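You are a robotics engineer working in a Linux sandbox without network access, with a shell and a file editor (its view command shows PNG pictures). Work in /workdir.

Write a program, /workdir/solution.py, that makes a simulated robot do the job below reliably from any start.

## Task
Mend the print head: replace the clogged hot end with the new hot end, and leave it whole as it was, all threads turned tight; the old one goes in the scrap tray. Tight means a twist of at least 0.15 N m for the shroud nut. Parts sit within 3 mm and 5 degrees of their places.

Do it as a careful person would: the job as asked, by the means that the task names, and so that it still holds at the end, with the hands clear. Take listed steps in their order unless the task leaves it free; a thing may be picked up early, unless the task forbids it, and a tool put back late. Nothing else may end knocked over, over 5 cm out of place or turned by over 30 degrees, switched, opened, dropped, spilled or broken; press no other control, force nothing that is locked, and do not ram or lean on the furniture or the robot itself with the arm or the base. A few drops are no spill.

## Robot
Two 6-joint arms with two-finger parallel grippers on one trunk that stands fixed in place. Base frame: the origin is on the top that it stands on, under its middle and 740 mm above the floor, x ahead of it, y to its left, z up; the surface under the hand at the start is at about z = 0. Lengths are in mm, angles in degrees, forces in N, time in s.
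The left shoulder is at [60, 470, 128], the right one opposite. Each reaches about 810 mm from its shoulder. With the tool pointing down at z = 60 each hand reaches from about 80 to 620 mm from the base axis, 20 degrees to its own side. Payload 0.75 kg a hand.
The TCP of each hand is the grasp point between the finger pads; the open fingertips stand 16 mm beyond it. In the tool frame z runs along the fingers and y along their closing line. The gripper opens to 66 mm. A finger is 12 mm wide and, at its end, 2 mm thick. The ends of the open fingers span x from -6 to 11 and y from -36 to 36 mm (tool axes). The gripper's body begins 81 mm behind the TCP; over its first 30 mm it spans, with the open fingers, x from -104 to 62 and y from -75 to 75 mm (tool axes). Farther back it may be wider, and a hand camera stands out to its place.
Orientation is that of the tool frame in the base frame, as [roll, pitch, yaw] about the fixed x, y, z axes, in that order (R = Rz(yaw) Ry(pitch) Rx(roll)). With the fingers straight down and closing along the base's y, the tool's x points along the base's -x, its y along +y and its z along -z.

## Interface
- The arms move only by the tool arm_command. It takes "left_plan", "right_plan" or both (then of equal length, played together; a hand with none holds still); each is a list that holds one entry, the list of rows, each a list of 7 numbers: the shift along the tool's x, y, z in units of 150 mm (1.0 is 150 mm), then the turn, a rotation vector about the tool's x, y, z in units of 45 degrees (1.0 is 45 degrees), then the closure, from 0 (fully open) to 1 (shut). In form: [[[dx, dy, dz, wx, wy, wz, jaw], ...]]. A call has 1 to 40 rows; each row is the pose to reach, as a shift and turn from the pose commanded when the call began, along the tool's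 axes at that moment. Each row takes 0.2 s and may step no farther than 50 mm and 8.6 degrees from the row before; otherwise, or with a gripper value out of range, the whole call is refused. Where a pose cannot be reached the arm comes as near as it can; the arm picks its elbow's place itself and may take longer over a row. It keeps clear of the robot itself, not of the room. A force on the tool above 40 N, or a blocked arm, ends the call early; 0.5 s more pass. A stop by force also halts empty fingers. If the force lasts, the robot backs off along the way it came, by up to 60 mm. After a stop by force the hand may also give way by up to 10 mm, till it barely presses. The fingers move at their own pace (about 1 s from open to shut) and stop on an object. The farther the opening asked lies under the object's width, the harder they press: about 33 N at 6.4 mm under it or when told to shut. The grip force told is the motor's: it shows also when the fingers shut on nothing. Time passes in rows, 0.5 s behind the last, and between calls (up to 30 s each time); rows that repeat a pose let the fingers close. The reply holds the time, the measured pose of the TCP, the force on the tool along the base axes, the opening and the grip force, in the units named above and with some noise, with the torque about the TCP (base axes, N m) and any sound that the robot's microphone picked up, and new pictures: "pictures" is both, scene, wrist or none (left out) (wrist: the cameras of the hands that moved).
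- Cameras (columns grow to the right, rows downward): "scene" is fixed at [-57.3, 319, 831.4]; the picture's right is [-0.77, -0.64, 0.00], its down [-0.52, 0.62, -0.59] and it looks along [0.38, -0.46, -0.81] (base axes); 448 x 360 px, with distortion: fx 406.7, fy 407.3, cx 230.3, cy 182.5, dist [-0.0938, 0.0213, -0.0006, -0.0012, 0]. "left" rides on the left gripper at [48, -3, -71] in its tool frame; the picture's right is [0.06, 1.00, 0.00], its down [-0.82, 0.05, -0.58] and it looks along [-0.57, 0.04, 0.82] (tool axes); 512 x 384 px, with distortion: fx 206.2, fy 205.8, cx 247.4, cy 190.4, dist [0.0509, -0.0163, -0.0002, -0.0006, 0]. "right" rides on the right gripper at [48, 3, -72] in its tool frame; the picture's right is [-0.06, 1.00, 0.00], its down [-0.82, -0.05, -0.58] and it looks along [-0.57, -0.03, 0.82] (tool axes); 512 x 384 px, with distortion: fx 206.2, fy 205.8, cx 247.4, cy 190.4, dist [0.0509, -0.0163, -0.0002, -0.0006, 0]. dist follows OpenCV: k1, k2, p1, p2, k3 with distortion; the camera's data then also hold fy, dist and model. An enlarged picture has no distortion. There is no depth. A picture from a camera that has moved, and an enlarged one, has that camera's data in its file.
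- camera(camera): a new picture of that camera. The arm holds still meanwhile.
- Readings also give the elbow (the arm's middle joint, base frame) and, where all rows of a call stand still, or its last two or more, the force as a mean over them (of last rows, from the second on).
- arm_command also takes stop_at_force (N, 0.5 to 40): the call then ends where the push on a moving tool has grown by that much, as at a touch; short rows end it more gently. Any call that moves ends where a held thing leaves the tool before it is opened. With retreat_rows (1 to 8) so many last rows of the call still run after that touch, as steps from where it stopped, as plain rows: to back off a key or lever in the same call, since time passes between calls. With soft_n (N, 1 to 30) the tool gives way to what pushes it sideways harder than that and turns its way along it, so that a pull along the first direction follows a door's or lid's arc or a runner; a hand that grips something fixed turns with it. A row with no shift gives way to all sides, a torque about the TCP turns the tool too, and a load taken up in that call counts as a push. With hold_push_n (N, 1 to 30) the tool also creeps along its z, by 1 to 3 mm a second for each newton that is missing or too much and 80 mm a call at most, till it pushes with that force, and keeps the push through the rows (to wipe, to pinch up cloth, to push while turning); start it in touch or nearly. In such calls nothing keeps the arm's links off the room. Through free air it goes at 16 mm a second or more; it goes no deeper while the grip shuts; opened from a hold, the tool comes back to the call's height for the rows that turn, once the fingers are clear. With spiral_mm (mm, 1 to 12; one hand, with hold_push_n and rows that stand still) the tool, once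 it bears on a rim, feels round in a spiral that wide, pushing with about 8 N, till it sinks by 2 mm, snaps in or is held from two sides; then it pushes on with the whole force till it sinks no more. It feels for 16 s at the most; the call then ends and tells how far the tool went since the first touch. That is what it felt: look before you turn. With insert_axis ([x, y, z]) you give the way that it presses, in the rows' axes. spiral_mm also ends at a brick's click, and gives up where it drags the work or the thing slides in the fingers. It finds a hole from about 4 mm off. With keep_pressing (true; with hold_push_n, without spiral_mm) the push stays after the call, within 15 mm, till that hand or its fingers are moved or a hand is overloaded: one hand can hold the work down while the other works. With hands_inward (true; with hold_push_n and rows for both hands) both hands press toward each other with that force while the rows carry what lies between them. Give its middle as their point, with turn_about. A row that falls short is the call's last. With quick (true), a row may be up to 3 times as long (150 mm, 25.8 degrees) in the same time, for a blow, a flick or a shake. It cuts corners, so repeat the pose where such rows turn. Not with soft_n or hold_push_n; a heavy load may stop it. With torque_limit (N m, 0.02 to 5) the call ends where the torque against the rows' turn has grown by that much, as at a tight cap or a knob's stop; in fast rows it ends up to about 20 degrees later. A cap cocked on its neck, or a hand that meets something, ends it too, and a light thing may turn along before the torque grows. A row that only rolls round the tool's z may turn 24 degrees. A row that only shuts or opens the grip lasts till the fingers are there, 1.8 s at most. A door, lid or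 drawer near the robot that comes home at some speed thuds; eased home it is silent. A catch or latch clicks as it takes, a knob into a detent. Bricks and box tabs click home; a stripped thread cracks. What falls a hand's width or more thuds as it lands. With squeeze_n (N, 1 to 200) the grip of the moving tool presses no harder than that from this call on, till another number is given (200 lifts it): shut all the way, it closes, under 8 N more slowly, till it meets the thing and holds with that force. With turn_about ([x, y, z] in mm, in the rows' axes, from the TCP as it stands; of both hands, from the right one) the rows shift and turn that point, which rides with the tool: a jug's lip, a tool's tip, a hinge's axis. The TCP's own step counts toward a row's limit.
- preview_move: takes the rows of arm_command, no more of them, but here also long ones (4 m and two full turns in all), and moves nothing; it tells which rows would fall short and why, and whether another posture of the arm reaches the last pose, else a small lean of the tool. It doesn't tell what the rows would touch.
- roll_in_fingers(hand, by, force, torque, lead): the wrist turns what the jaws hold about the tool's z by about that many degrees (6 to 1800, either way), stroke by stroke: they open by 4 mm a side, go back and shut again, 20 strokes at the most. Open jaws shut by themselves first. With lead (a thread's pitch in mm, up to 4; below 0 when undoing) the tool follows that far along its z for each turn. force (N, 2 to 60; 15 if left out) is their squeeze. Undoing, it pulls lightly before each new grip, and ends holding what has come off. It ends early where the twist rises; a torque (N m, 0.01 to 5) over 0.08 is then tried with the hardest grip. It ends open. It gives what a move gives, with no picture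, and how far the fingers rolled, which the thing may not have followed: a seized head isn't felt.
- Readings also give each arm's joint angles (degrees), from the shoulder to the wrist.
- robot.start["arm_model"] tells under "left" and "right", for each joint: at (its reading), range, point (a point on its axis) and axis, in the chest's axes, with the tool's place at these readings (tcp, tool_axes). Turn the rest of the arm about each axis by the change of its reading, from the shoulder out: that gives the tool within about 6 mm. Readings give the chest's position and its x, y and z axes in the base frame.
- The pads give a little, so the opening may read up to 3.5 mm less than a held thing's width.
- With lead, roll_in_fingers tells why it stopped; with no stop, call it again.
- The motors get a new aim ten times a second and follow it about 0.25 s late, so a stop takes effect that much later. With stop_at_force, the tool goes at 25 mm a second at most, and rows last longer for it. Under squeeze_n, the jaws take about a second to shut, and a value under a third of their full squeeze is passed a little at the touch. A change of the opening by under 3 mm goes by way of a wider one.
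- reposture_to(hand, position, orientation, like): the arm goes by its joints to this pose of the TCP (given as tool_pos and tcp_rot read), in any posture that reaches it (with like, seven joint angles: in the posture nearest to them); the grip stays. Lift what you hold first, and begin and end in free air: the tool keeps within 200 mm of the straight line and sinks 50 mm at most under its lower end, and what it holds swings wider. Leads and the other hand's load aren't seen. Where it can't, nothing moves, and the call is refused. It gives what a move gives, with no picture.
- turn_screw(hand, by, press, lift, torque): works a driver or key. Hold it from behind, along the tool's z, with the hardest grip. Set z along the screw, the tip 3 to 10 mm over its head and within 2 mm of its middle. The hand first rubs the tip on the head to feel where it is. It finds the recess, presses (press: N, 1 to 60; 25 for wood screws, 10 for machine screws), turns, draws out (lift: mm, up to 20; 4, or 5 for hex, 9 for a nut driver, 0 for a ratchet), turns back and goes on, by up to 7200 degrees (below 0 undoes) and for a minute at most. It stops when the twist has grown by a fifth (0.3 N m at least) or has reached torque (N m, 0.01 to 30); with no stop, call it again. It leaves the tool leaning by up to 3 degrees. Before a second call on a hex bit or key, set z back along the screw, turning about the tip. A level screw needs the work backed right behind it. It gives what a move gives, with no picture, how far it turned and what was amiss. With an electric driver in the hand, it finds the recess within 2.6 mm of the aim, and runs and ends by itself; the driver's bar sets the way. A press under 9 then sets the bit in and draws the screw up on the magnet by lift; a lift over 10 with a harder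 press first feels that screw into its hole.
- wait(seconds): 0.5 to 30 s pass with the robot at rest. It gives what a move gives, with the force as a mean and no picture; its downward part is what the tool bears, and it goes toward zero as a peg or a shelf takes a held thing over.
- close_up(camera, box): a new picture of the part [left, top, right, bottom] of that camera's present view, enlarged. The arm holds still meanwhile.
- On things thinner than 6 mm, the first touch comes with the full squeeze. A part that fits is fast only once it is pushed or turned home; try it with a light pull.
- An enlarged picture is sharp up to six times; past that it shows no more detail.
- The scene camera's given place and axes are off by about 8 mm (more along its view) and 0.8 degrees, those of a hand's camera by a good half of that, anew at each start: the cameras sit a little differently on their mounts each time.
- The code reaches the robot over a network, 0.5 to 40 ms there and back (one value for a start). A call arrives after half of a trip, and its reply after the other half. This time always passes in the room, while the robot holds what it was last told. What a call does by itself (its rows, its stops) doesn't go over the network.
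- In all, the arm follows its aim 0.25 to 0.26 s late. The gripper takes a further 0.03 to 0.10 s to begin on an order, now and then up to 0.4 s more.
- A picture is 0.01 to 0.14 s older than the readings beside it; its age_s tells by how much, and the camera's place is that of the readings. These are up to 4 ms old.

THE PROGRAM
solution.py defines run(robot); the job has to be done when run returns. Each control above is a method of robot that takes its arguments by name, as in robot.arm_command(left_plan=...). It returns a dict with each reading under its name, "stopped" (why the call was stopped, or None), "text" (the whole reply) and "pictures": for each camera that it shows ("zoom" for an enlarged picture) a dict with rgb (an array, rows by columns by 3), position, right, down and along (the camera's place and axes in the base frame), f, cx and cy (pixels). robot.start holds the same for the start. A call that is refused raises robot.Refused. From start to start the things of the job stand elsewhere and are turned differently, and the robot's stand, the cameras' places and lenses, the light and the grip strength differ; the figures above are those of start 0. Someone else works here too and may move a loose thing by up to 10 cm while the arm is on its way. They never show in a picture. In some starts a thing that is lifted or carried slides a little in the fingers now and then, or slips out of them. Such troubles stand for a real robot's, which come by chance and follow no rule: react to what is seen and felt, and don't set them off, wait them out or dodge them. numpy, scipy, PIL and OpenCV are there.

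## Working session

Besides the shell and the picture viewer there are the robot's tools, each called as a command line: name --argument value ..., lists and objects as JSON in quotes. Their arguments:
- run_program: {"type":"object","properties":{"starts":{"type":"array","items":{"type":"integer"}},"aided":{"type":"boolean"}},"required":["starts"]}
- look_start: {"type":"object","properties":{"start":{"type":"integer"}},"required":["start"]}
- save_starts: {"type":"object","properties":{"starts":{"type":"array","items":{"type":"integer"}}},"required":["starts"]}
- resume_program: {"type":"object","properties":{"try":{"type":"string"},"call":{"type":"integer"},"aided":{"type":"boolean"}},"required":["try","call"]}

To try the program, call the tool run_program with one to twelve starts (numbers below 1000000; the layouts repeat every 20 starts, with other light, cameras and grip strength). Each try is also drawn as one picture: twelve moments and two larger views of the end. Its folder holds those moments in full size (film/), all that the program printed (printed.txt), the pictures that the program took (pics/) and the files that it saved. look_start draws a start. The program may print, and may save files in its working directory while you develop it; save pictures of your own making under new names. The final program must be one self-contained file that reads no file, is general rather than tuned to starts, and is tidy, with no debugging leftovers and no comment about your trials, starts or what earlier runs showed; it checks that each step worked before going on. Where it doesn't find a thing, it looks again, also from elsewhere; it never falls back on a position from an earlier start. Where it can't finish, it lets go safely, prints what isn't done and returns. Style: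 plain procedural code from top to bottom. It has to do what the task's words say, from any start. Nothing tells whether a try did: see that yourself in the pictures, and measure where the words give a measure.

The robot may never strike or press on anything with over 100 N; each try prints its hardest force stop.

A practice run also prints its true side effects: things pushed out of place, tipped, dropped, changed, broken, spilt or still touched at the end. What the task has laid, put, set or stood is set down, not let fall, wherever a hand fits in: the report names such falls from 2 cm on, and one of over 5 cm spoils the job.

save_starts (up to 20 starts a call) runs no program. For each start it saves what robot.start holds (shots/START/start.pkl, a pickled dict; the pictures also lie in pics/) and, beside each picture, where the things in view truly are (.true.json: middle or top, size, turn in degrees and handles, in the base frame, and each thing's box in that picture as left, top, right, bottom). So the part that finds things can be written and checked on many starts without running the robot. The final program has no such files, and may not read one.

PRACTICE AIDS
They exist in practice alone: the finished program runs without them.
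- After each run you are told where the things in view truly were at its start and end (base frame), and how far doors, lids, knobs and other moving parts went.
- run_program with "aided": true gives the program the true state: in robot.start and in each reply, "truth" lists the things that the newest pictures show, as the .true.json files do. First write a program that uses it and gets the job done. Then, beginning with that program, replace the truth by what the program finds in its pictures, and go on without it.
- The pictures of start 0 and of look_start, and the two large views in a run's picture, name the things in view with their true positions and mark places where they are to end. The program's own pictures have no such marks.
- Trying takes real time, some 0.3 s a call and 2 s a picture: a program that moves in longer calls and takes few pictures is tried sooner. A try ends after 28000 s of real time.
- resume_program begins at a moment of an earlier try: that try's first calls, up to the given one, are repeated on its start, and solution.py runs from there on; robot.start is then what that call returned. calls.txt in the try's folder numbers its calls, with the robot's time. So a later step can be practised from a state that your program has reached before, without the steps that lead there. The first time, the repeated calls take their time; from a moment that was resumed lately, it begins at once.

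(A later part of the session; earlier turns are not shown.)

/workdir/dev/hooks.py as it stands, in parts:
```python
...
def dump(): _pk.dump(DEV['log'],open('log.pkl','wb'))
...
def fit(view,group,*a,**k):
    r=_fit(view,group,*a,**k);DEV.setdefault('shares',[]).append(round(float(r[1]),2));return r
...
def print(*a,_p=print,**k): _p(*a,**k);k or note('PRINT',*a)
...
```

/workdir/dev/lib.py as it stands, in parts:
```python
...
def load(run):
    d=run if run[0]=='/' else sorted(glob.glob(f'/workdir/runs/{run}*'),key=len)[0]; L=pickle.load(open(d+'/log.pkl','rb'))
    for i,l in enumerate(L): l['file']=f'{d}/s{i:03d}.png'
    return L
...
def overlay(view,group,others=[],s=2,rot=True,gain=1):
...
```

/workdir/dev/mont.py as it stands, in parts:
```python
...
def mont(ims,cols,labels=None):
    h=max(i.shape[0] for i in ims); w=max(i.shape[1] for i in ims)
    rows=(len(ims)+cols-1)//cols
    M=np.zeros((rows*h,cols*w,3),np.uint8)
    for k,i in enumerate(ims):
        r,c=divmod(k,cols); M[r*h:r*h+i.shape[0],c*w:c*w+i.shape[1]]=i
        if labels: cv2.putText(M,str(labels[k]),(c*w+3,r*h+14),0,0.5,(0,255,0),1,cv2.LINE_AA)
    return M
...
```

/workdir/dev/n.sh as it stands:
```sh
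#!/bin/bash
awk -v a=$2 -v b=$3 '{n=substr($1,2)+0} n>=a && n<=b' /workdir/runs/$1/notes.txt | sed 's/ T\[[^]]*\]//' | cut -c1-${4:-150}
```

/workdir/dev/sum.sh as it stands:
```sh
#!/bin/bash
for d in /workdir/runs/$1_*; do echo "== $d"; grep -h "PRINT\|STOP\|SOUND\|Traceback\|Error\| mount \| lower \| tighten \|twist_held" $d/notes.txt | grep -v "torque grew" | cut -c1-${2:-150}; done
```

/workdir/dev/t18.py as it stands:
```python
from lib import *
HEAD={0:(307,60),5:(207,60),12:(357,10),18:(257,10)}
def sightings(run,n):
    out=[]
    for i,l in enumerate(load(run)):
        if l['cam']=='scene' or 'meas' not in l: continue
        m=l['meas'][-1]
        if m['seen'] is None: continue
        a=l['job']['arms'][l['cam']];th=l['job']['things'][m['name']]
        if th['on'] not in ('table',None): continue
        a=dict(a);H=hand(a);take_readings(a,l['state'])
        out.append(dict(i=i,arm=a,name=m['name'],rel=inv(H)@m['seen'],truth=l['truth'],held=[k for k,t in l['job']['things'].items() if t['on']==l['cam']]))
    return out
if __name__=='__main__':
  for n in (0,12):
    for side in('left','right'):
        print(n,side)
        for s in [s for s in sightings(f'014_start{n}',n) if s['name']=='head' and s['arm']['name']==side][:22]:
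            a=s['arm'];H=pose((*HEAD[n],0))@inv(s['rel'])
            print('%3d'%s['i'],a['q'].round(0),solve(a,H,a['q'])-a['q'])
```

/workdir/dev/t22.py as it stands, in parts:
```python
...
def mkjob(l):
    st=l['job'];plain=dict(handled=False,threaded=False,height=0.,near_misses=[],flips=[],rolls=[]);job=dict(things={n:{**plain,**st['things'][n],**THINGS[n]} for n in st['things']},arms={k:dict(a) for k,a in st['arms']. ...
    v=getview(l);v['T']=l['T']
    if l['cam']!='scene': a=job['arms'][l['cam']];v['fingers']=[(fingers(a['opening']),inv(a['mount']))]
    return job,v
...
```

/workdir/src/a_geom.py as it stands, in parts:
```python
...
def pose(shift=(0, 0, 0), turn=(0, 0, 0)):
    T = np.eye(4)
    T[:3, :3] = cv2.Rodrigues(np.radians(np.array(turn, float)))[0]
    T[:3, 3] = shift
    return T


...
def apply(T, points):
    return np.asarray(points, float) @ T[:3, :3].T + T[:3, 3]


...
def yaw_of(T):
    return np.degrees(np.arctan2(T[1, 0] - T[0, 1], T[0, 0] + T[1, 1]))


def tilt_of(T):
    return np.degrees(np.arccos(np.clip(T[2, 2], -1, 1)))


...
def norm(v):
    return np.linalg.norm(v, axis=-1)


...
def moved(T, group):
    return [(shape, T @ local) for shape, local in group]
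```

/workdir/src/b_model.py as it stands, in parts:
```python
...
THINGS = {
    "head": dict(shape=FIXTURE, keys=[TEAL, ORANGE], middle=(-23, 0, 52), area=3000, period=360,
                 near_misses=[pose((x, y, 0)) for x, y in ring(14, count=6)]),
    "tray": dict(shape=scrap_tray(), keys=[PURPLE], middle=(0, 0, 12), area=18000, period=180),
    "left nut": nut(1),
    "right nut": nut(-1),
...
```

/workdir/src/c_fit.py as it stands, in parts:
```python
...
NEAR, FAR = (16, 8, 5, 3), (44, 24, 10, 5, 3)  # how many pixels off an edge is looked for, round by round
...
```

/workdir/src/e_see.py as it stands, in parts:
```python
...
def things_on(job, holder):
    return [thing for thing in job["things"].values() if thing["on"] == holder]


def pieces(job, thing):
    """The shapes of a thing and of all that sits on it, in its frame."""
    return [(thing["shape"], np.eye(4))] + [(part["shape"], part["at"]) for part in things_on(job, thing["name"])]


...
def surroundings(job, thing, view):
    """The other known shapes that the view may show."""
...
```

```bash
cd /workdir/dev && cat > t41.py <<'E'
from t22 import *
L=load('020_start3');ims=[]
for i in (122,136,135,134):
    l=L[i];job,v=mkjob(l);m=l['meas'][-1];t=job['things'][m['name']]
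    ims.append(overlay(v,moved(m['seen'],pieces(job,t)),surroundings(job,t,v),s=2))
    print(i,[(p['name'],(inv(p['home'])@p['at'])[:3,3].round(1)) for p in things_on(job,'head')])
    print([(x['name'],x['centre']) for x in l['truth'] if 'centre' in x])
cv2.imwrite('m1.png',mont(ims,2,[122,136,135,134]))
E
python t41.py; grep "mount \|calibrate" ../runs/020_start3/notes.txt | cut -c1-220 | head -20
```

```text
122 [('shroud', array([ 0.1,  1.3, -0.2])), ('fan', array([-0.1, -0.5, -0.1])), ('clamp', array([ 0.2, -0.6,  0.1])), ('new hot end', array([ 0.5, -0.6,  0. ]))]
[('new hot end', [225.0, 60.0, 29.0]), ('neck clamp', [257.0, 60.0, 43.0]), ('cooling fan', [229.0, 60.0, 46.0]), ('fan shroud', [233.0, 60.0, 46.0]), ('shroud nut', [257.0, 89.0, 62.0]), ('shroud nut', [223.0, 163.0, 7.0]), ('clogged hot end', [265.0, -156.0, 15.0]), ('scrap tray', [263.0, -162.0, 12.0]), ('leaflet', [516.0, -8.0, 133.0])]
136 [('left nut', array([-0.5,  1.8,  0.1])), ('shroud', array([ 0.1,  1.3, -0.2])), ('fan', array([-0.1, -0.5, -0.1])), ('clamp', array([ 0.2, -0.6,  0.1])), ('new hot end', array([ 0.5, -0.6,  0. ]))]
[('new hot end', [225.0, 60.0, 29.0]), ('neck clamp', [257.0, 60.0, 43.0]), ('cooling fan', [229.0, 60.0, 46.0]), ('fan shroud', [233.0, 60.0, 46.0]), ('shroud nut', [257.0, 89.0, 62.0]), ('shroud nut', [257.0, 31.0, 62.0]), ('clogged hot end', [265.0, -156.0, 15.0]), ('scrap tray', [263.0, -162.0, 12.0]), ('leaflet', [516.0, -8.0, 133.0])]
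135 [('left nut', array([-0.5,  1.8,  0.1])), ('right nut', array([0., 0., 0.])), ('shroud', array([ 0.1,  1.3, -0.2])), ('fan', array([-0.1, -0.5, -0.1])), ('clamp', array([ 0.2, -0.6,  0.1])), ('new hot end', array([ 0.5, -0.6,  0. ]))]
[('new hot end', [225.0, 60.0, 29.0]), ('neck clamp', [257.0, 60.0, 43.0]), ('cooling fan', [229.0, 60.0, 46.0]), ('fan shroud', [233.0, 60.0, 46.0]), ('shroud nut', [257.0, 89.0, 62.0]), ('shroud nut', [257.0, 31.0, 62.0]), ('clogged hot end', [265.0, -156.0, 15.0]), ('scrap tray', [263.0, -162.0, 12.0]), ('leaflet', [516.0, -8.0, 133.0])]
134 [('left nut', array([-0.5,  1.8,  0.1])), ('shroud', array([ 0.1,  1.3, -0.2])), ('fan', array([-0.1, -0.5, -0.1])), ('clamp', array([ 0.2, -0.6,  0.1])), ('new hot end', array([ 0.5, -0.6,  0. ]))]
[('new hot end', [225.0, 60.0, 29.0]), ('neck clamp', [257.0, 60.0, 43.0]), ('cooling fan', [229.0, 60.0, 46.0]), ('fan shroud', [233.0, 60.0, 46.0]), ('shroud nut', [257.0, 89.0, 62.0]), ('shroud nut', [257.0, 31.0, 67.0]), ('clogged hot end', [265.0, -156.0, 15.0]), ('scrap tray', [263.0, -162.0, 12.0]), ('leaflet', [516.0, -8.0, 133.0])]
[2 3s] calibrate_camera True 1.0 [ 41.2  -4.7 -62.7] [-28.5 -26.2  83.9]
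[4 8s] calibrate_camera True 0.99 [ 53.    4.5 -71.9] [-26.8 -28.6  89.9]
[25 75s] calibrate_arms [253.1  61.1   0. ] [ 0.   0.  -0.2] bias [ 1.33  0.25 -0.05 -3.51  0.86 -1.63] [-1.22 -0.29  0.38  2.23  2.32  0.86]
[265 521s] mount === left new hot end on head [ 0.5 -0.6  0. ] [-0.3 -0.1 -0. ]
[293 567s] mount === left clamp on head [ 0.2 -0.6  0.1] [ 0.5 -0.2  0.1]
[324 610s] mount === left fan on head [-0.1 -0.5 -0.1] [-0.2  0.1  0.1]
[352 654s] mount === left shroud on head [ 0.1  1.3 -0.2] [ 0.4 -1.2 -0. ]
[380 698s] mount === left left nut on head [ 0.2 -0.3  6.4] [   0.5   -0.2 -160.2]
[416 784s] STOP arm_command stopped in row 8 (left hand): the torque grew by the amount asked; the commanded pose is now the measured one
[438 818s] STOP arm_command stopped in row 8 (left hand): the torque grew by the amount asked; the commanded pose is now the measured one
[470 862s] mount === left right nut on head [-0.2  0.7  6.9] [  -0.2   -1.  -113.7]
[501 934s] STOP arm_command stopped in row 15 (left hand): the torque grew by the amount asked; the commanded pose is now the measured one
[509 944s] STOP arm_command stopped in row 3 (left hand): the torque grew by the amount asked; the commanded pose is now the measured one
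[517 952s] STOP arm_command stopped in row 4 (left hand): the torque grew by the amount asked; the commanded pose is now the measured one
[523 958s] STOP arm_command stopped in row 3 (left hand): the torque grew by the amount asked; the commanded pose is now the measured one
[528 961s] STOP arm_command stopped in row 4 (left hand): the torque grew by the amount asked; the commanded pose is now the measured one
[533 967s] STOP arm_command stopped in row 4 (left hand): the torque grew by the amount asked; the commanded pose is now the measured one
[538 970s] STOP arm_command stopped in row 4 (left hand): the torque grew by the amount asked; the commanded pose is now the measured one
[623 1118s] mount === left right nut on head [-0.5  1.   6.9] [-0.9 -0.2 18.6]
[655 1190s] STOP arm_command stopped in row 13 (left hand): the torque grew by the amount asked; the commanded pose is now the measured one
```

View /workdir/dev/m1.png

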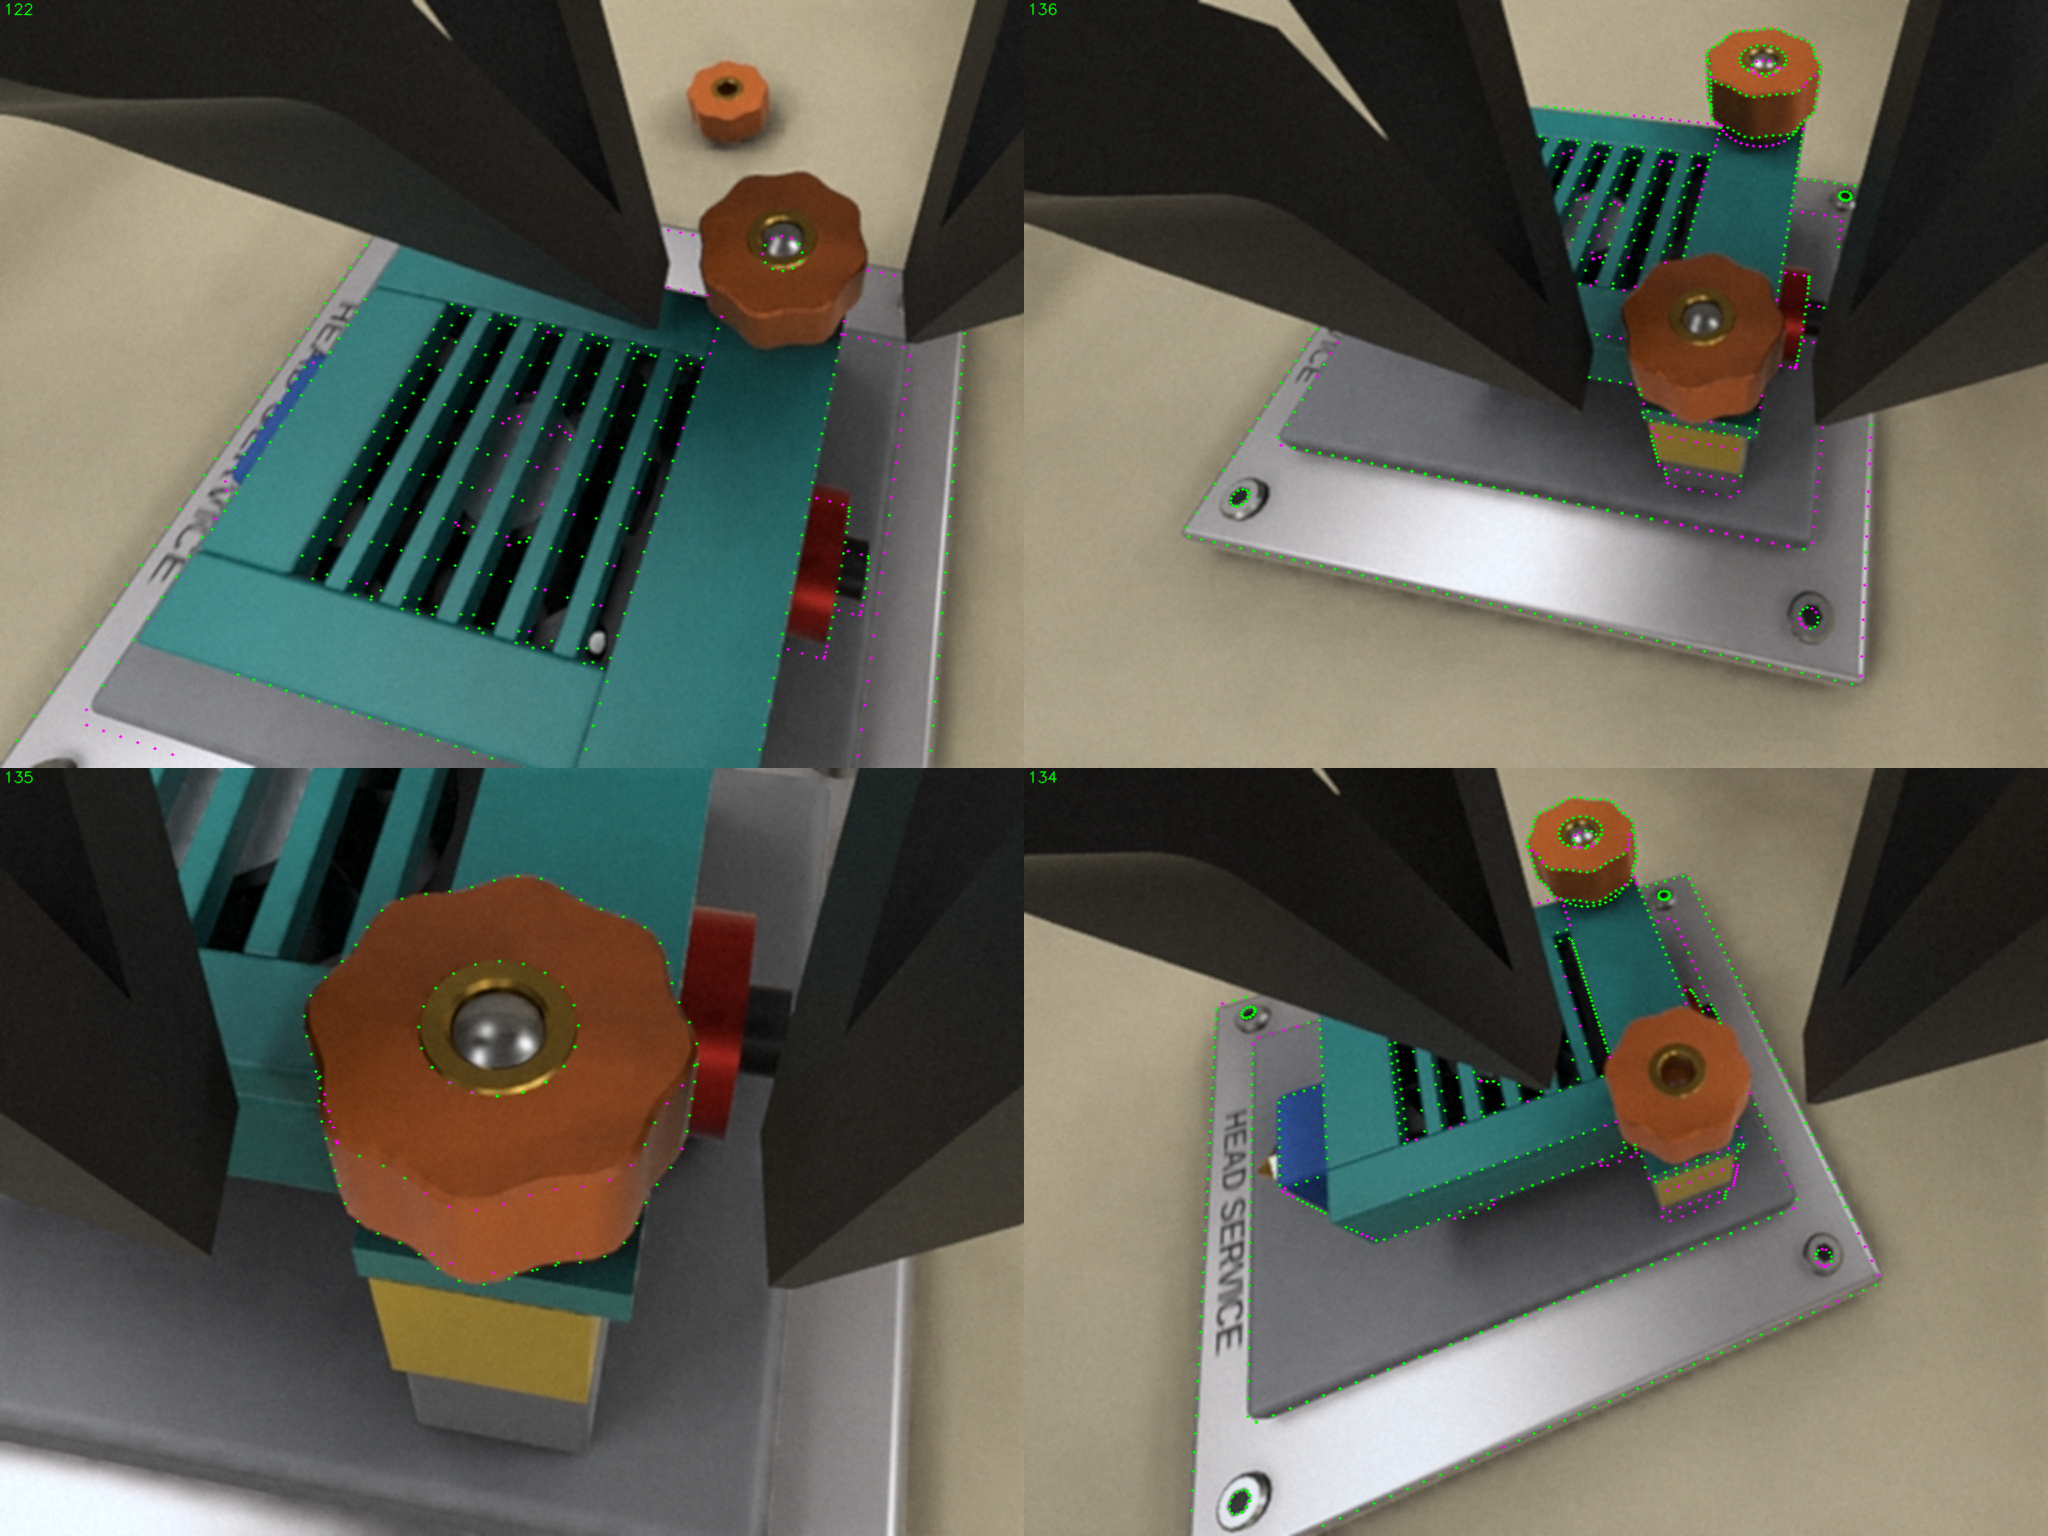

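```bash
cd /workdir/dev && nproc && cat > t42.py <<'E'
from t22 import *
from multiprocessing import Pool
def one(d):
    out=[];L=load(d);n=int(d.split('start')[1])
    for i,l in enumerate(L[:150]):
        if i+2>len(L) or 'meas' not in l or 'meas' not in L[i+1]: continue
        m,h=l['meas'][-1],L[i+1]['meas'][-1]
        if m['name']=='head' or h['name']!='head' or m['seen'] is None or h['seen'] is None or L[i+1]['call']!=l['call']+1: continue
        t=l['job']['things'][m['name']]
        if t['on'] in('left','right'): continue
        home=THINGS[m['name']]['home'];mid=np.array(THINGS[m['name']]['middle'],float)
        tz=[x['centre'][2] for x in l['truth'] or [] if 'centre' in x and ('nut' in x['name']) and norm(np.array(x['centre'][:2])-m['seen'][:2,3])<20]
        tz=tz[0]-62 if tz and 'nut' in m['name'] else 0
        job,v=mkjob(L[i+1]);head=job['things']['head'];head['name']='head'
        for k,t in job['things'].items(): t['name']=k
        sur=surroundings(job,head,v);H=[h['seen']]
        pc=pieces(job,head);mp=pose(head['middle'])
        sh,s,=fit(v,moved(H[0],pc[:1]),sur+moved(H[0],pc[1:]),H[0]@mp,[1,1,1,.5,.5,.5],(8,5,3));H.append(sh@H[0])
        low=lambda pc,w:pc[:1]+[({**s,'weights':s['weights']*w},T) for s,T in pc[1:]]
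        sh,s,=fit(v,moved(H[0],low(pc,.2)),sur,h['guess']@mp,[3,3,3,1,1,2],(8,5,3));H.append(sh@H[0])
        for t in things_on(job,'head'):
            e=inv(t['home'])@t['at']
            if t['threaded']: t['at']=t['home']@pose((0,0,0 if e[2,3]<3.5 else 5),(0,0,yaw_of(e)))
            else: t['at']=t['home']
        pc=pieces(job,head)
        sh,s,=fit(v,moved(h['guess'],pc),sur,h['guess']@mp,[3,3,3,1,1,2],NEAR);H.append(sh@h['guess'])
        sh,s,=fit(v,moved(H[-1],low(pc,.2)),sur,h['guess']@mp,[3,3,3,1,1,2],(8,5,3));H.append(sh@H[-1])
        out.append((m['name'].split()[-1],n,i,np.array([np.r_[apply(inv(T@home)@m['seen'],mid)-mid-(0,0,tz),tilt_of(inv(T@home)@m['seen'])] for T in H])))
    return out
if __name__=='__main__':
    ds=[d for d in sorted(glob.glob('/workdir/runs/019_*')+glob.glob('/workdir/runs/020_*')) if os.path.exists(d+'/log.pkl')]
    R=sum(Pool(4).map(one,ds),[]);pickle.dump(R,open('/tmp/R2.pkl','wb'))
    for k in('nut','shroud','fan','clamp','end'):
        r=np.array([x[3] for x in R if x[0]==k]);print(k,len(r))
        for j,nm in enumerate(('stored','fixture','stored low','nominal','nominal low')):
            print('  %-12s'%nm,'mean',r[:,j].mean(0),'sd',r[:,j].std(0),'max xy %.2f'%norm(r[:,j,:2]).max(),'z',r[:,j,2].min().round(2),r[:,j,2].max().round(2),'tilt',r[:,j,3].max().round(1))
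E
OMP_NUM_THREADS=1 python t42.py 2>&1 | tail -40
```

```text
2
nut 291
  stored       mean [ 0.08 -0.13  0.62  0.31] sd [0.27 0.41 0.49 0.22] max xy 2.21 z -0.36 2.3 tilt 1.5
  fixture      mean [-0.01 -0.04  0.68  0.24] sd [0.28 0.3  0.37 0.18] max xy 1.53 z -0.3 1.6 tilt 1.3
  stored low   mean [ 0.06 -0.09  0.61  0.26] sd [0.26 0.36 0.4  0.16] max xy 2.13 z -0.27 1.74 tilt 1.2
  nominal      mean [-0.1   0.1   0.68  0.32] sd [0.25 0.35 0.31 0.16] max xy 1.62 z -0.06 1.91 tilt 0.9
  nominal low  mean [-0.09  0.08  0.7   0.29] sd [0.25 0.3  0.32 0.15] max xy 1.62 z -0.09 1.73 tilt 0.8
shroud 48
  stored       mean [ 0.27 -0.23 -0.03  1.12] sd [0.21 0.38 0.19 0.14] max xy 1.60 z -0.37 0.46 tilt 1.4
  fixture      mean [ 0.2  -0.22 -0.06  1.15] sd [0.19 0.4  0.21 0.09] max xy 1.64 z -0.61 0.39 tilt 1.3
  stored low   mean [ 0.21 -0.22 -0.05  1.15] sd [0.18 0.39 0.21 0.1 ] max xy 1.62 z -0.61 0.39 tilt 1.3
  nominal      mean [ 0.24 -0.16 -0.05  1.13] sd [0.25 0.41 0.19 0.16] max xy 1.77 z -0.53 0.37 tilt 1.5
  nominal low  mean [ 0.2  -0.2  -0.06  1.15] sd [0.18 0.4  0.2  0.1 ] max xy 1.62 z -0.6 0.39 tilt 1.3
fan 48
  stored       mean [ 0.11 -0.21  0.22  0.15] sd [0.14 0.19 0.21 0.08] max xy 0.74 z -0.14 0.82 tilt 0.4
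  fixture      mean [ 0.14 -0.19  0.19  0.13] sd [0.15 0.17 0.2  0.09] max xy 0.66 z -0.16 0.76 tilt 0.4
  stored low   mean [ 0.13 -0.2   0.19  0.13] sd [0.15 0.18 0.21 0.09] max xy 0.67 z -0.17 0.78 tilt 0.4
  nominal      mean [ 0.05 -0.14  0.23  0.21] sd [0.19 0.18 0.21 0.15] max xy 1.02 z -0.18 0.82 tilt 0.6
  nominal low  mean [ 0.11 -0.17  0.19  0.14] sd [0.15 0.15 0.21 0.1 ] max xy 0.66 z -0.14 0.78 tilt 0.4
clamp 48
  stored       mean [ 0.18 -0.15 -0.22  0.77] sd [0.23 0.44 0.65 0.38] max xy 1.70 z -2.47 1.54 tilt 2.0
  fixture      mean [ 0.14 -0.18 -0.17  0.75] sd [0.24 0.44 0.63 0.39] max xy 1.77 z -2.42 1.55 tilt 2.1
  stored low   mean [ 0.15 -0.18 -0.19  0.76] sd [0.24 0.44 0.64 0.39] max xy 1.75 z -2.44 1.55 tilt 2.1
  nominal      mean [ 0.16 -0.1  -0.23  0.79] sd [0.3  0.42 0.64 0.37] max xy 1.70 z -2.47 1.54 tilt 2.0
  nominal low  mean [ 0.14 -0.16 -0.18  0.76] sd [0.26 0.43 0.62 0.38] max xy 1.75 z -2.44 1.55 tilt 2.1
end 51
  stored       mean [-0.07 -0.1   0.1   0.26] sd [0.28 0.3  0.39 0.15] max xy 1.06 z -0.63 2.19 tilt 0.8
  fixture      mean [-0.07 -0.1   0.1   0.26] sd [0.28 0.3  0.39 0.15] max xy 1.05 z -0.63 2.2 tilt 0.8
  stored low   mean [-0.08 -0.1   0.1   0.26] sd [0.28 0.3  0.39 0.15] max xy 1.05 z -0.63 2.2 tilt 0.8
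  nominal      mean [-0.07 -0.1   0.1   0.26] sd [0.28 0.3  0.39 0.15] max xy 1.06 z -0.63 2.19 tilt 0.8
  nominal low  mean [-0.08 -0.1   0.1   0.26] sd [0.28 0.3  0.39 0.15] max xy 1.05 z -0.63 2.2 tilt 0.8
```

```bash
cd /workdir/dev && python - <<'E'
import pickle,numpy as np
np.set_printoptions(precision=2,suppress=True,linewidth=200)
R=pickle.load(open('/tmp/R2.pkl','rb'))
for k,n,i,r in R:
    q=r[4]
    if np.hypot(*q[:2])>1.0 or abs(q[2]-(0.7 if k=='nut' else 0))>0.9 or q[3]>1.6: print(k,n,i,q,r[1])
E
cd ..; dev/sum.sh 020 130 | grep "==\|PRINT\|SOUND" | grep -v "=== " | head -90
```

```text
nut 0 109 [0.58 0.89 0.63 0.4 ] [0.55 0.44 0.86 0.32]
clamp 18 79 [ 0.21  0.4  -1.51  0.29] [ 0.33  0.46 -1.66  0.15]
nut 18 107 [ 0.21 -0.47  1.69  0.42] [ 0.38 -0.45  1.47  0.29]
nut 5 24 [ 0.13 -1.    0.43  0.44] [ 0.31 -1.05  0.22  0.39]
clamp 5 81 [-1.03  0.24 -1.07  0.5 ] [-0.98  0.25 -1.07  0.5 ]
nut 5 109 [ 0.39 -0.17  1.73  0.39] [ 0.54 -0.03  1.38  0.2 ]
clamp 1 47 [ 0.53 -1.67 -2.44  0.31] [ 0.51 -1.69 -2.42  0.3 ]
clamp 10 46 [ 0.11 -0.18 -0.93  0.8 ] [ 0.1  -0.19 -0.91  0.79]
shroud 13 36 [ 0.66 -1.48 -0.32  1.26] [ 0.68 -1.49 -0.32  1.24]
nut 13 112 [-0.48  1.54  1.04  0.25] [-0.42  1.47  1.03  0.3 ]
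nut 13 116 [ 0.73 -0.77  0.85  0.36] [ 0.76 -0.85  0.85  0.3 ]
clamp 14 48 [ 0.03 -0.44  0.57  2.05] [ 0.   -0.45  0.58  2.06]
shroud 3 101 [-0.11  1.39 -0.29  1.21] [-0.08  1.31 -0.28  1.22]
end 4 56 [ 0.01 -1.05  0.27  0.13] [ 0.01 -1.05  0.27  0.12]
clamp 6 46 [ 0.34 -0.04 -0.96  0.34] [ 0.33 -0.05 -0.94  0.32]
end 6 57 [-0.74 -0.25  2.2   0.21] [-0.74 -0.25  2.2   0.21]
clamp 7 52 [ 0.42 -0.59  1.55  1.23] [ 0.41 -0.6   1.55  1.23]
clamp 9 84 [ 0.24  0.15 -1.35  0.72] [ 0.26  0.11 -1.34  0.69]
== /workdir/runs/020_start1
[293 586s] PRINT Setback: the fan has been moved.
[537 1036s] PRINT The print head is mended.
== /workdir/runs/020_start10
[519 966s] PRINT The print head is mended.
== /workdir/runs/020_start13
[291 581s] PRINT Setback: the fan has been moved.
[525 1008s] PRINT The print head is mended.
== /workdir/runs/020_start14
[538 1026s] PRINT The print head is mended.
== /workdir/runs/020_start17
[321 610s] PRINT Setback: the shroud has been moved.
[506 977s] PRINT The print head is mended.
== /workdir/runs/020_start2
[338 634s] PRINT Setback: the shroud has slipped.
[351 652s] PRINT Setback: the shroud has been moved.
[545 1020s] PRINT The print head is mended.
== /workdir/runs/020_start3
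[598 1081s] PRINT Setback: the right nut doesn't come tight.
[747 1330s] PRINT Setback: the right nut doesn't come tight.
[900 1596s] PRINT Setback: the right nut doesn't come tight.
[926 1639s] PRINT Setback: the right nut doesn't go in.
[1033 1800s] PRINT Setback: stopped in row 15 (left hand): the held thing left the tool; the commanded pose is now the measured on
[1162 1939s] PRINT Setback: stopped in row 10 (left hand): the held thing left the tool; the commanded pose is now the measured on
[1300 2126s] PRINT Setback: the right nut has slipped.
[1304 2135s] PRINT Setback: the right nut has slipped.
[1314 2155s] PRINT Not done: tighten the right nut; check the tray.
== /workdir/runs/020_start4
[453 839s] PRINT Setback: the right nut isn't where it was.
[552 1048s] PRINT The print head is mended.
== /workdir/runs/020_start6
[185 395s] PRINT Setback: stopped in row 10 (left hand): the held thing left the tool; the commanded pose is now the measured one.
[558 1084s] PRINT The print head is mended.
== /workdir/runs/020_start7
[157 334s] PRINT Setback: the fan has slipped.
[334 624s] PRINT Setback: the shroud has been moved.
[538 1009s] PRINT The print head is mended.
== /workdir/runs/020_start8
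[526 969s] PRINT The print head is mended.
== /workdir/runs/020_start9
[332 622s] PRINT Setback: the shroud has been moved.
[537 1018s] PRINT The print head is mended.
```

```bash
cd /workdir/dev && cat > ov.py <<'E'
from t22 import *
ims=[];ids=[]
for a in sys.argv[2:]:
    run,i=a.split(':');l=load(run)[int(i)];job,v=mkjob(l)
    for k,t in job['things'].items(): t['name']=k
    if 'meas' in l:
        m=l['meas'][-1];t=job['things'][m['name']];T=m['guess'] if m['seen'] is None else m['seen']
        ims.append(overlay(v,moved(T,pieces(job,t)),surroundings(job,t,v),s=1.5 if 0 else 2))
    else: ims.append(overlay(v,[],s=2))
    ids.append(a)
im=mont(ims,int(sys.argv[1]),ids);k=min(1,1600/im.shape[1])
cv2.imwrite('m1.png',cv2.resize(im,None,fx=k,fy=k,interpolation=cv2.INTER_AREA))
E
python ov.py 2 020_start1:47 020_start7:52 020_start6:57 020_start14:48; grep "#47 \|#45 " ../runs/020_start1/notes.txt;  grep "#5[02] " ../runs/020_start7/notes.txt; grep "#4[68] " ../runs/020_start14/notes.txt; ./n.sh 020_start6 172 215 170 | grep -v settle
```

```text
[156 344s] measure #45 fan(left) 1.0 o0.99 -> [ 0.2  0.1 -0.2] [ 0.1  0.  -0.1]
[163 357s] measure #47 clamp(head) 0.85 o0.93 -> [ 0.4 -0.9 -2.3] [-0.2  0.1 -0.4]
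[167 359s] measure #50 clamp(head) 0.92 o0.95 -> [-0.2 -0.3  0.1] [ 0.6 -0.1  0.1]
[170 361s] measure #52 clamp(head) 0.93 o0.92 -> [ 0.5 -0.4  0.5] [ 0.1 -0.   0. ]
[165 365s] measure #46 clamp(head) 0.83 o0.93 -> [ 0.1 -0.4  1.5] [1.2 0.4 0.1]
[168 368s] measure #48 clamp(head) 0.85 o0.96 -> [-0.   0.2  0.3] [ 0.7 -0.1  0.1]
[172 378s] move l [143.2 238.5  35.6] [  -0.9   -1.  -135.2] err [-0.2 -0.1 -0.2] F[-0.1, -0.9, -1.2] op 13.0 ff 29.1
[173 380s] move l [144.1 236.5  23.6] [  -1.2   -1.8 -135. ] err [ 0.7 -2.   4.8] F[-3.3, 4.6, 14.8] op 13.0 ff 29.2
[175 383s] move l [145.4 236.8  58.4] [  -0.7   -3.  -134.6] err [ 1.  -0.3  2.1] 
[176 383s] measure #51 clamp(astray) 0.96 o0.91 -> [-0.1  0.2  0.9] [ 0.8  0.1 -0.1]
[176 383s] set_down === left clamp on table [145.8 238.    1.7] [ -0.    0.  -44.5]
[176 383s] STEP True
[176 383s] CHECKPOINT bring clogged hot end tray
[177 387s] move l [227.2  65.9  93.1] [   0.3    0.5 -178.9] err [ 0.   1.4 -0.8] 
[178 387s] measure #52 clogged hot end(head) 0.89 o0.92 -> [0.1 0.1 0.3] [ 0.3 -0.   0. ]
[179 387s] measure #53 head(table) 0.93 -> [0.2 0.  0.3] [0.3 0.  0. ]
[180 389s] move l [226.3  65.   64.4] [  -0.3    0.3 -179.1] err [-0.8  0.5 -1.5] 
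[181 389s] measure #54 clogged hot end(head) 0.89 o0.93 -> [-0.3 -0.4 -0.4] [ 0.   0.1 -0.1]
[182 389s] measure #55 head(table) 0.87 -> [-0.4 -0.1 -0.2] [-0.1  0.1 -0.1]
[183 391s] move l [227.3  64.9  40.9] [   0.2    0.4 -178.8] err [ 0.2  0.7 -0.9] 
[185 395s] STOP arm_command stopped in row 10 (left hand): the held thing left the tool; the commanded pose is now the measured one
[185 395s] !! move stopped in row 10 (left hand): the held thing left the tool; the commanded pose is now the measured one
[185 395s] !! pick_up stopped in row 10 (left hand): the held thing left the tool; the commanded pose is now the measured one
[185 395s] PRINT Setback: stopped in row 10 (left hand): the held thing left the tool; the commanded pose is now the measured one.
[188 399s] move l [225.6  63.  111.7] [  -1.     1.7 -179.2] err [-1.4 -1.2 -3.3] F[0.5, -3.8, -0.5] op 12.0 ff 0.1
[190 407s] move l [228.6  62.7 167.3] [ 0.6  0.5 -0.5] err [-1.4 -1.2 -2.7] 
[192 407s] measure #57 clogged hot end(None) o0.82 0.83 o0.87 -> [ 1.1  0.8 -8.9] [0.8 4.2 0.2]
[192 407s] measure #57 clogged hot end(None) o0.92 0.78 o0.89 -> [-2.3  4.9  0.4] [-0.4  0.8 -3.8]
[192 407s] measure #57 clogged hot end(None) 0.73 0.73 0.73 0.83 o0.87 -> [ 2.5 -1.  -7.2] [ -9.1 -13.   -0. ]
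[192 407s] measure #57 clogged hot end(None) 0.71 0.86 o0.90 -> [-1.3 -3.7 -1.6] [22.6  0.4  0.8]
[192 407s] measure #57 clogged hot end(None) 0.65 0.6 0.56 0.78 o0.88 -> [-0.7  4.2  4.8] [-36.    0.8   0.4]
[192 407s] measure #57 clogged hot end(None) 0.73 0.73 0.73 0.83 o0.87 -> [ 4.4  2.7 -9.5] [ 10.8 -13.    0.7]
[192 407s] measure #57 clogged hot end(None) 0.71 0.87 o0.88 -> [ 0.8 -3.  -8.1] [-19.3  -0.2  -0. ]
[192 407s] measure #57 clogged hot end(None) 0.74 0.52 0.83 o0.87 -> [-3.6 -5.8 -8. ] [-28.8  33.9  -1.2]
[192 407s] measure #57 clogged hot end(None) 0.88 o0.88 -> [ -1.5  -1.3 -10.5] [-10.3  17.    0. ]
[192 407s] measure #57 clogged hot end(None) 0.58 0.52 0.67 0.49 o0.77 -> [-16.3  23.7   2.5] [-2.  -0.  32.9]
[192 407s] measure #57 clogged hot end(None) 0.87 o0.88 -> [-2.5  2.2 -8.9] [10.3 17.1 -0.1]
[193 407s] measure #58 head(table) 0.93 -> [ 2.3  0.3 -1.8] [ 0.1 -0.3  0.1]
[193 407s] find clogged hot end astray [229.   64.2  20. ] [-0.4 -0.   0.8]
[195 444s] move l [224.7  63.8  96.2] [  -0.5   -0.6 -179. ] err [-1.8 -0.8  0.3] 
[196 444s] measure #59 clogged hot end(astray) 0.89 o0.93 -> [-1.3 -0.4 -0.4] [0.2 0.1 0.2]
[197 444s] measure #60 head(table) 0.93 -> [-1.4 -0.6  1.7] [-0.   0.1  0. ]
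[198 446s] move l [225.1  65.4  66.3] [  -0.5    0.1 -179.1] err [-1.5  0.9  0.5] 
[199 446s] measure #61 clogged hot end(head) 0.9 o0.93 -> [-0.3 -0.1  0. ] [ 0.  -0.  -0.1]
[200 446s] measure #62 head(table) 0.87 -> [-0.2 -0.1  0.1] [-0.1  0.1 -0.1]
[201 449s] move l [226.5  64.2  41.7] [   0.     0.1 -179. ] err [-0.1 -0.2 -0.1] 
[203 453s] move l [225.5  64.5  70.3] [  -0.8    0.9 -178.9] err [-0.8  0.2 -3.1] F[1.5, -2.4, -0.6] op 21.0 ff 29.0
[203 453s] pick_up === left clogged hot end on left [ 2.8 -0.1 23.9] [179.9   0.2  -0.4]
[204 457s] move l [184.9 -44.4  52.7] [  -1.2    0.8 -179.2] err [-2.4  0.8 -1.2] 
[205 457s] measure #63 clogged hot end(left) 0.84 o0.90 -> [-0.  -0.2  0.3] [ 0.2  0.1 -0.1]
[206 460s] move l [186.8 -45.7  34.8] [  -0.5   -0.2 -178.6] err [-0.5 -0.7 -1.7] F[-0.4, -0.9, -1.5] op 21.0 ff 29.2
[207 462s] move l [187.7 -47.4  23.7] [  -0.1   -0.8 -179. ] err [ 0.4 -2.4  4.2] F[1.3, -3.3, 7.3] op 21.0 ff 28.9
[209 465s] move l [187.7 -47.4  50.2] [  -0.2    0.  -178.9] err [-0.  -0.4 -7.4] 
[210 465s] measure #64 clogged hot end(astray) 0.92 o0.92 -> [ 0.2 -0.1 -0.1] [ 0.2 -0.1  0.1]
[210 465s] set_down === left clogged hot end on table [190.7 -47.6  -0.1] [0.  0.  0.9]
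[212 473s] move l [208.1 369.3 201.2] [-1.   0.2 -0.3] err [-1.9 -0.7  1.2] 
[214 482s] move r [185.5 -49.2  77.7] [   0.4   -0.  -179.1] err [-2.7 -1.5  1.8] 
[215 482s] measure #65 clogged hot end(table) 0.95 o0.92 -> [-0.6  0.1 -0.4] [0.4 0.2 0.2]
```

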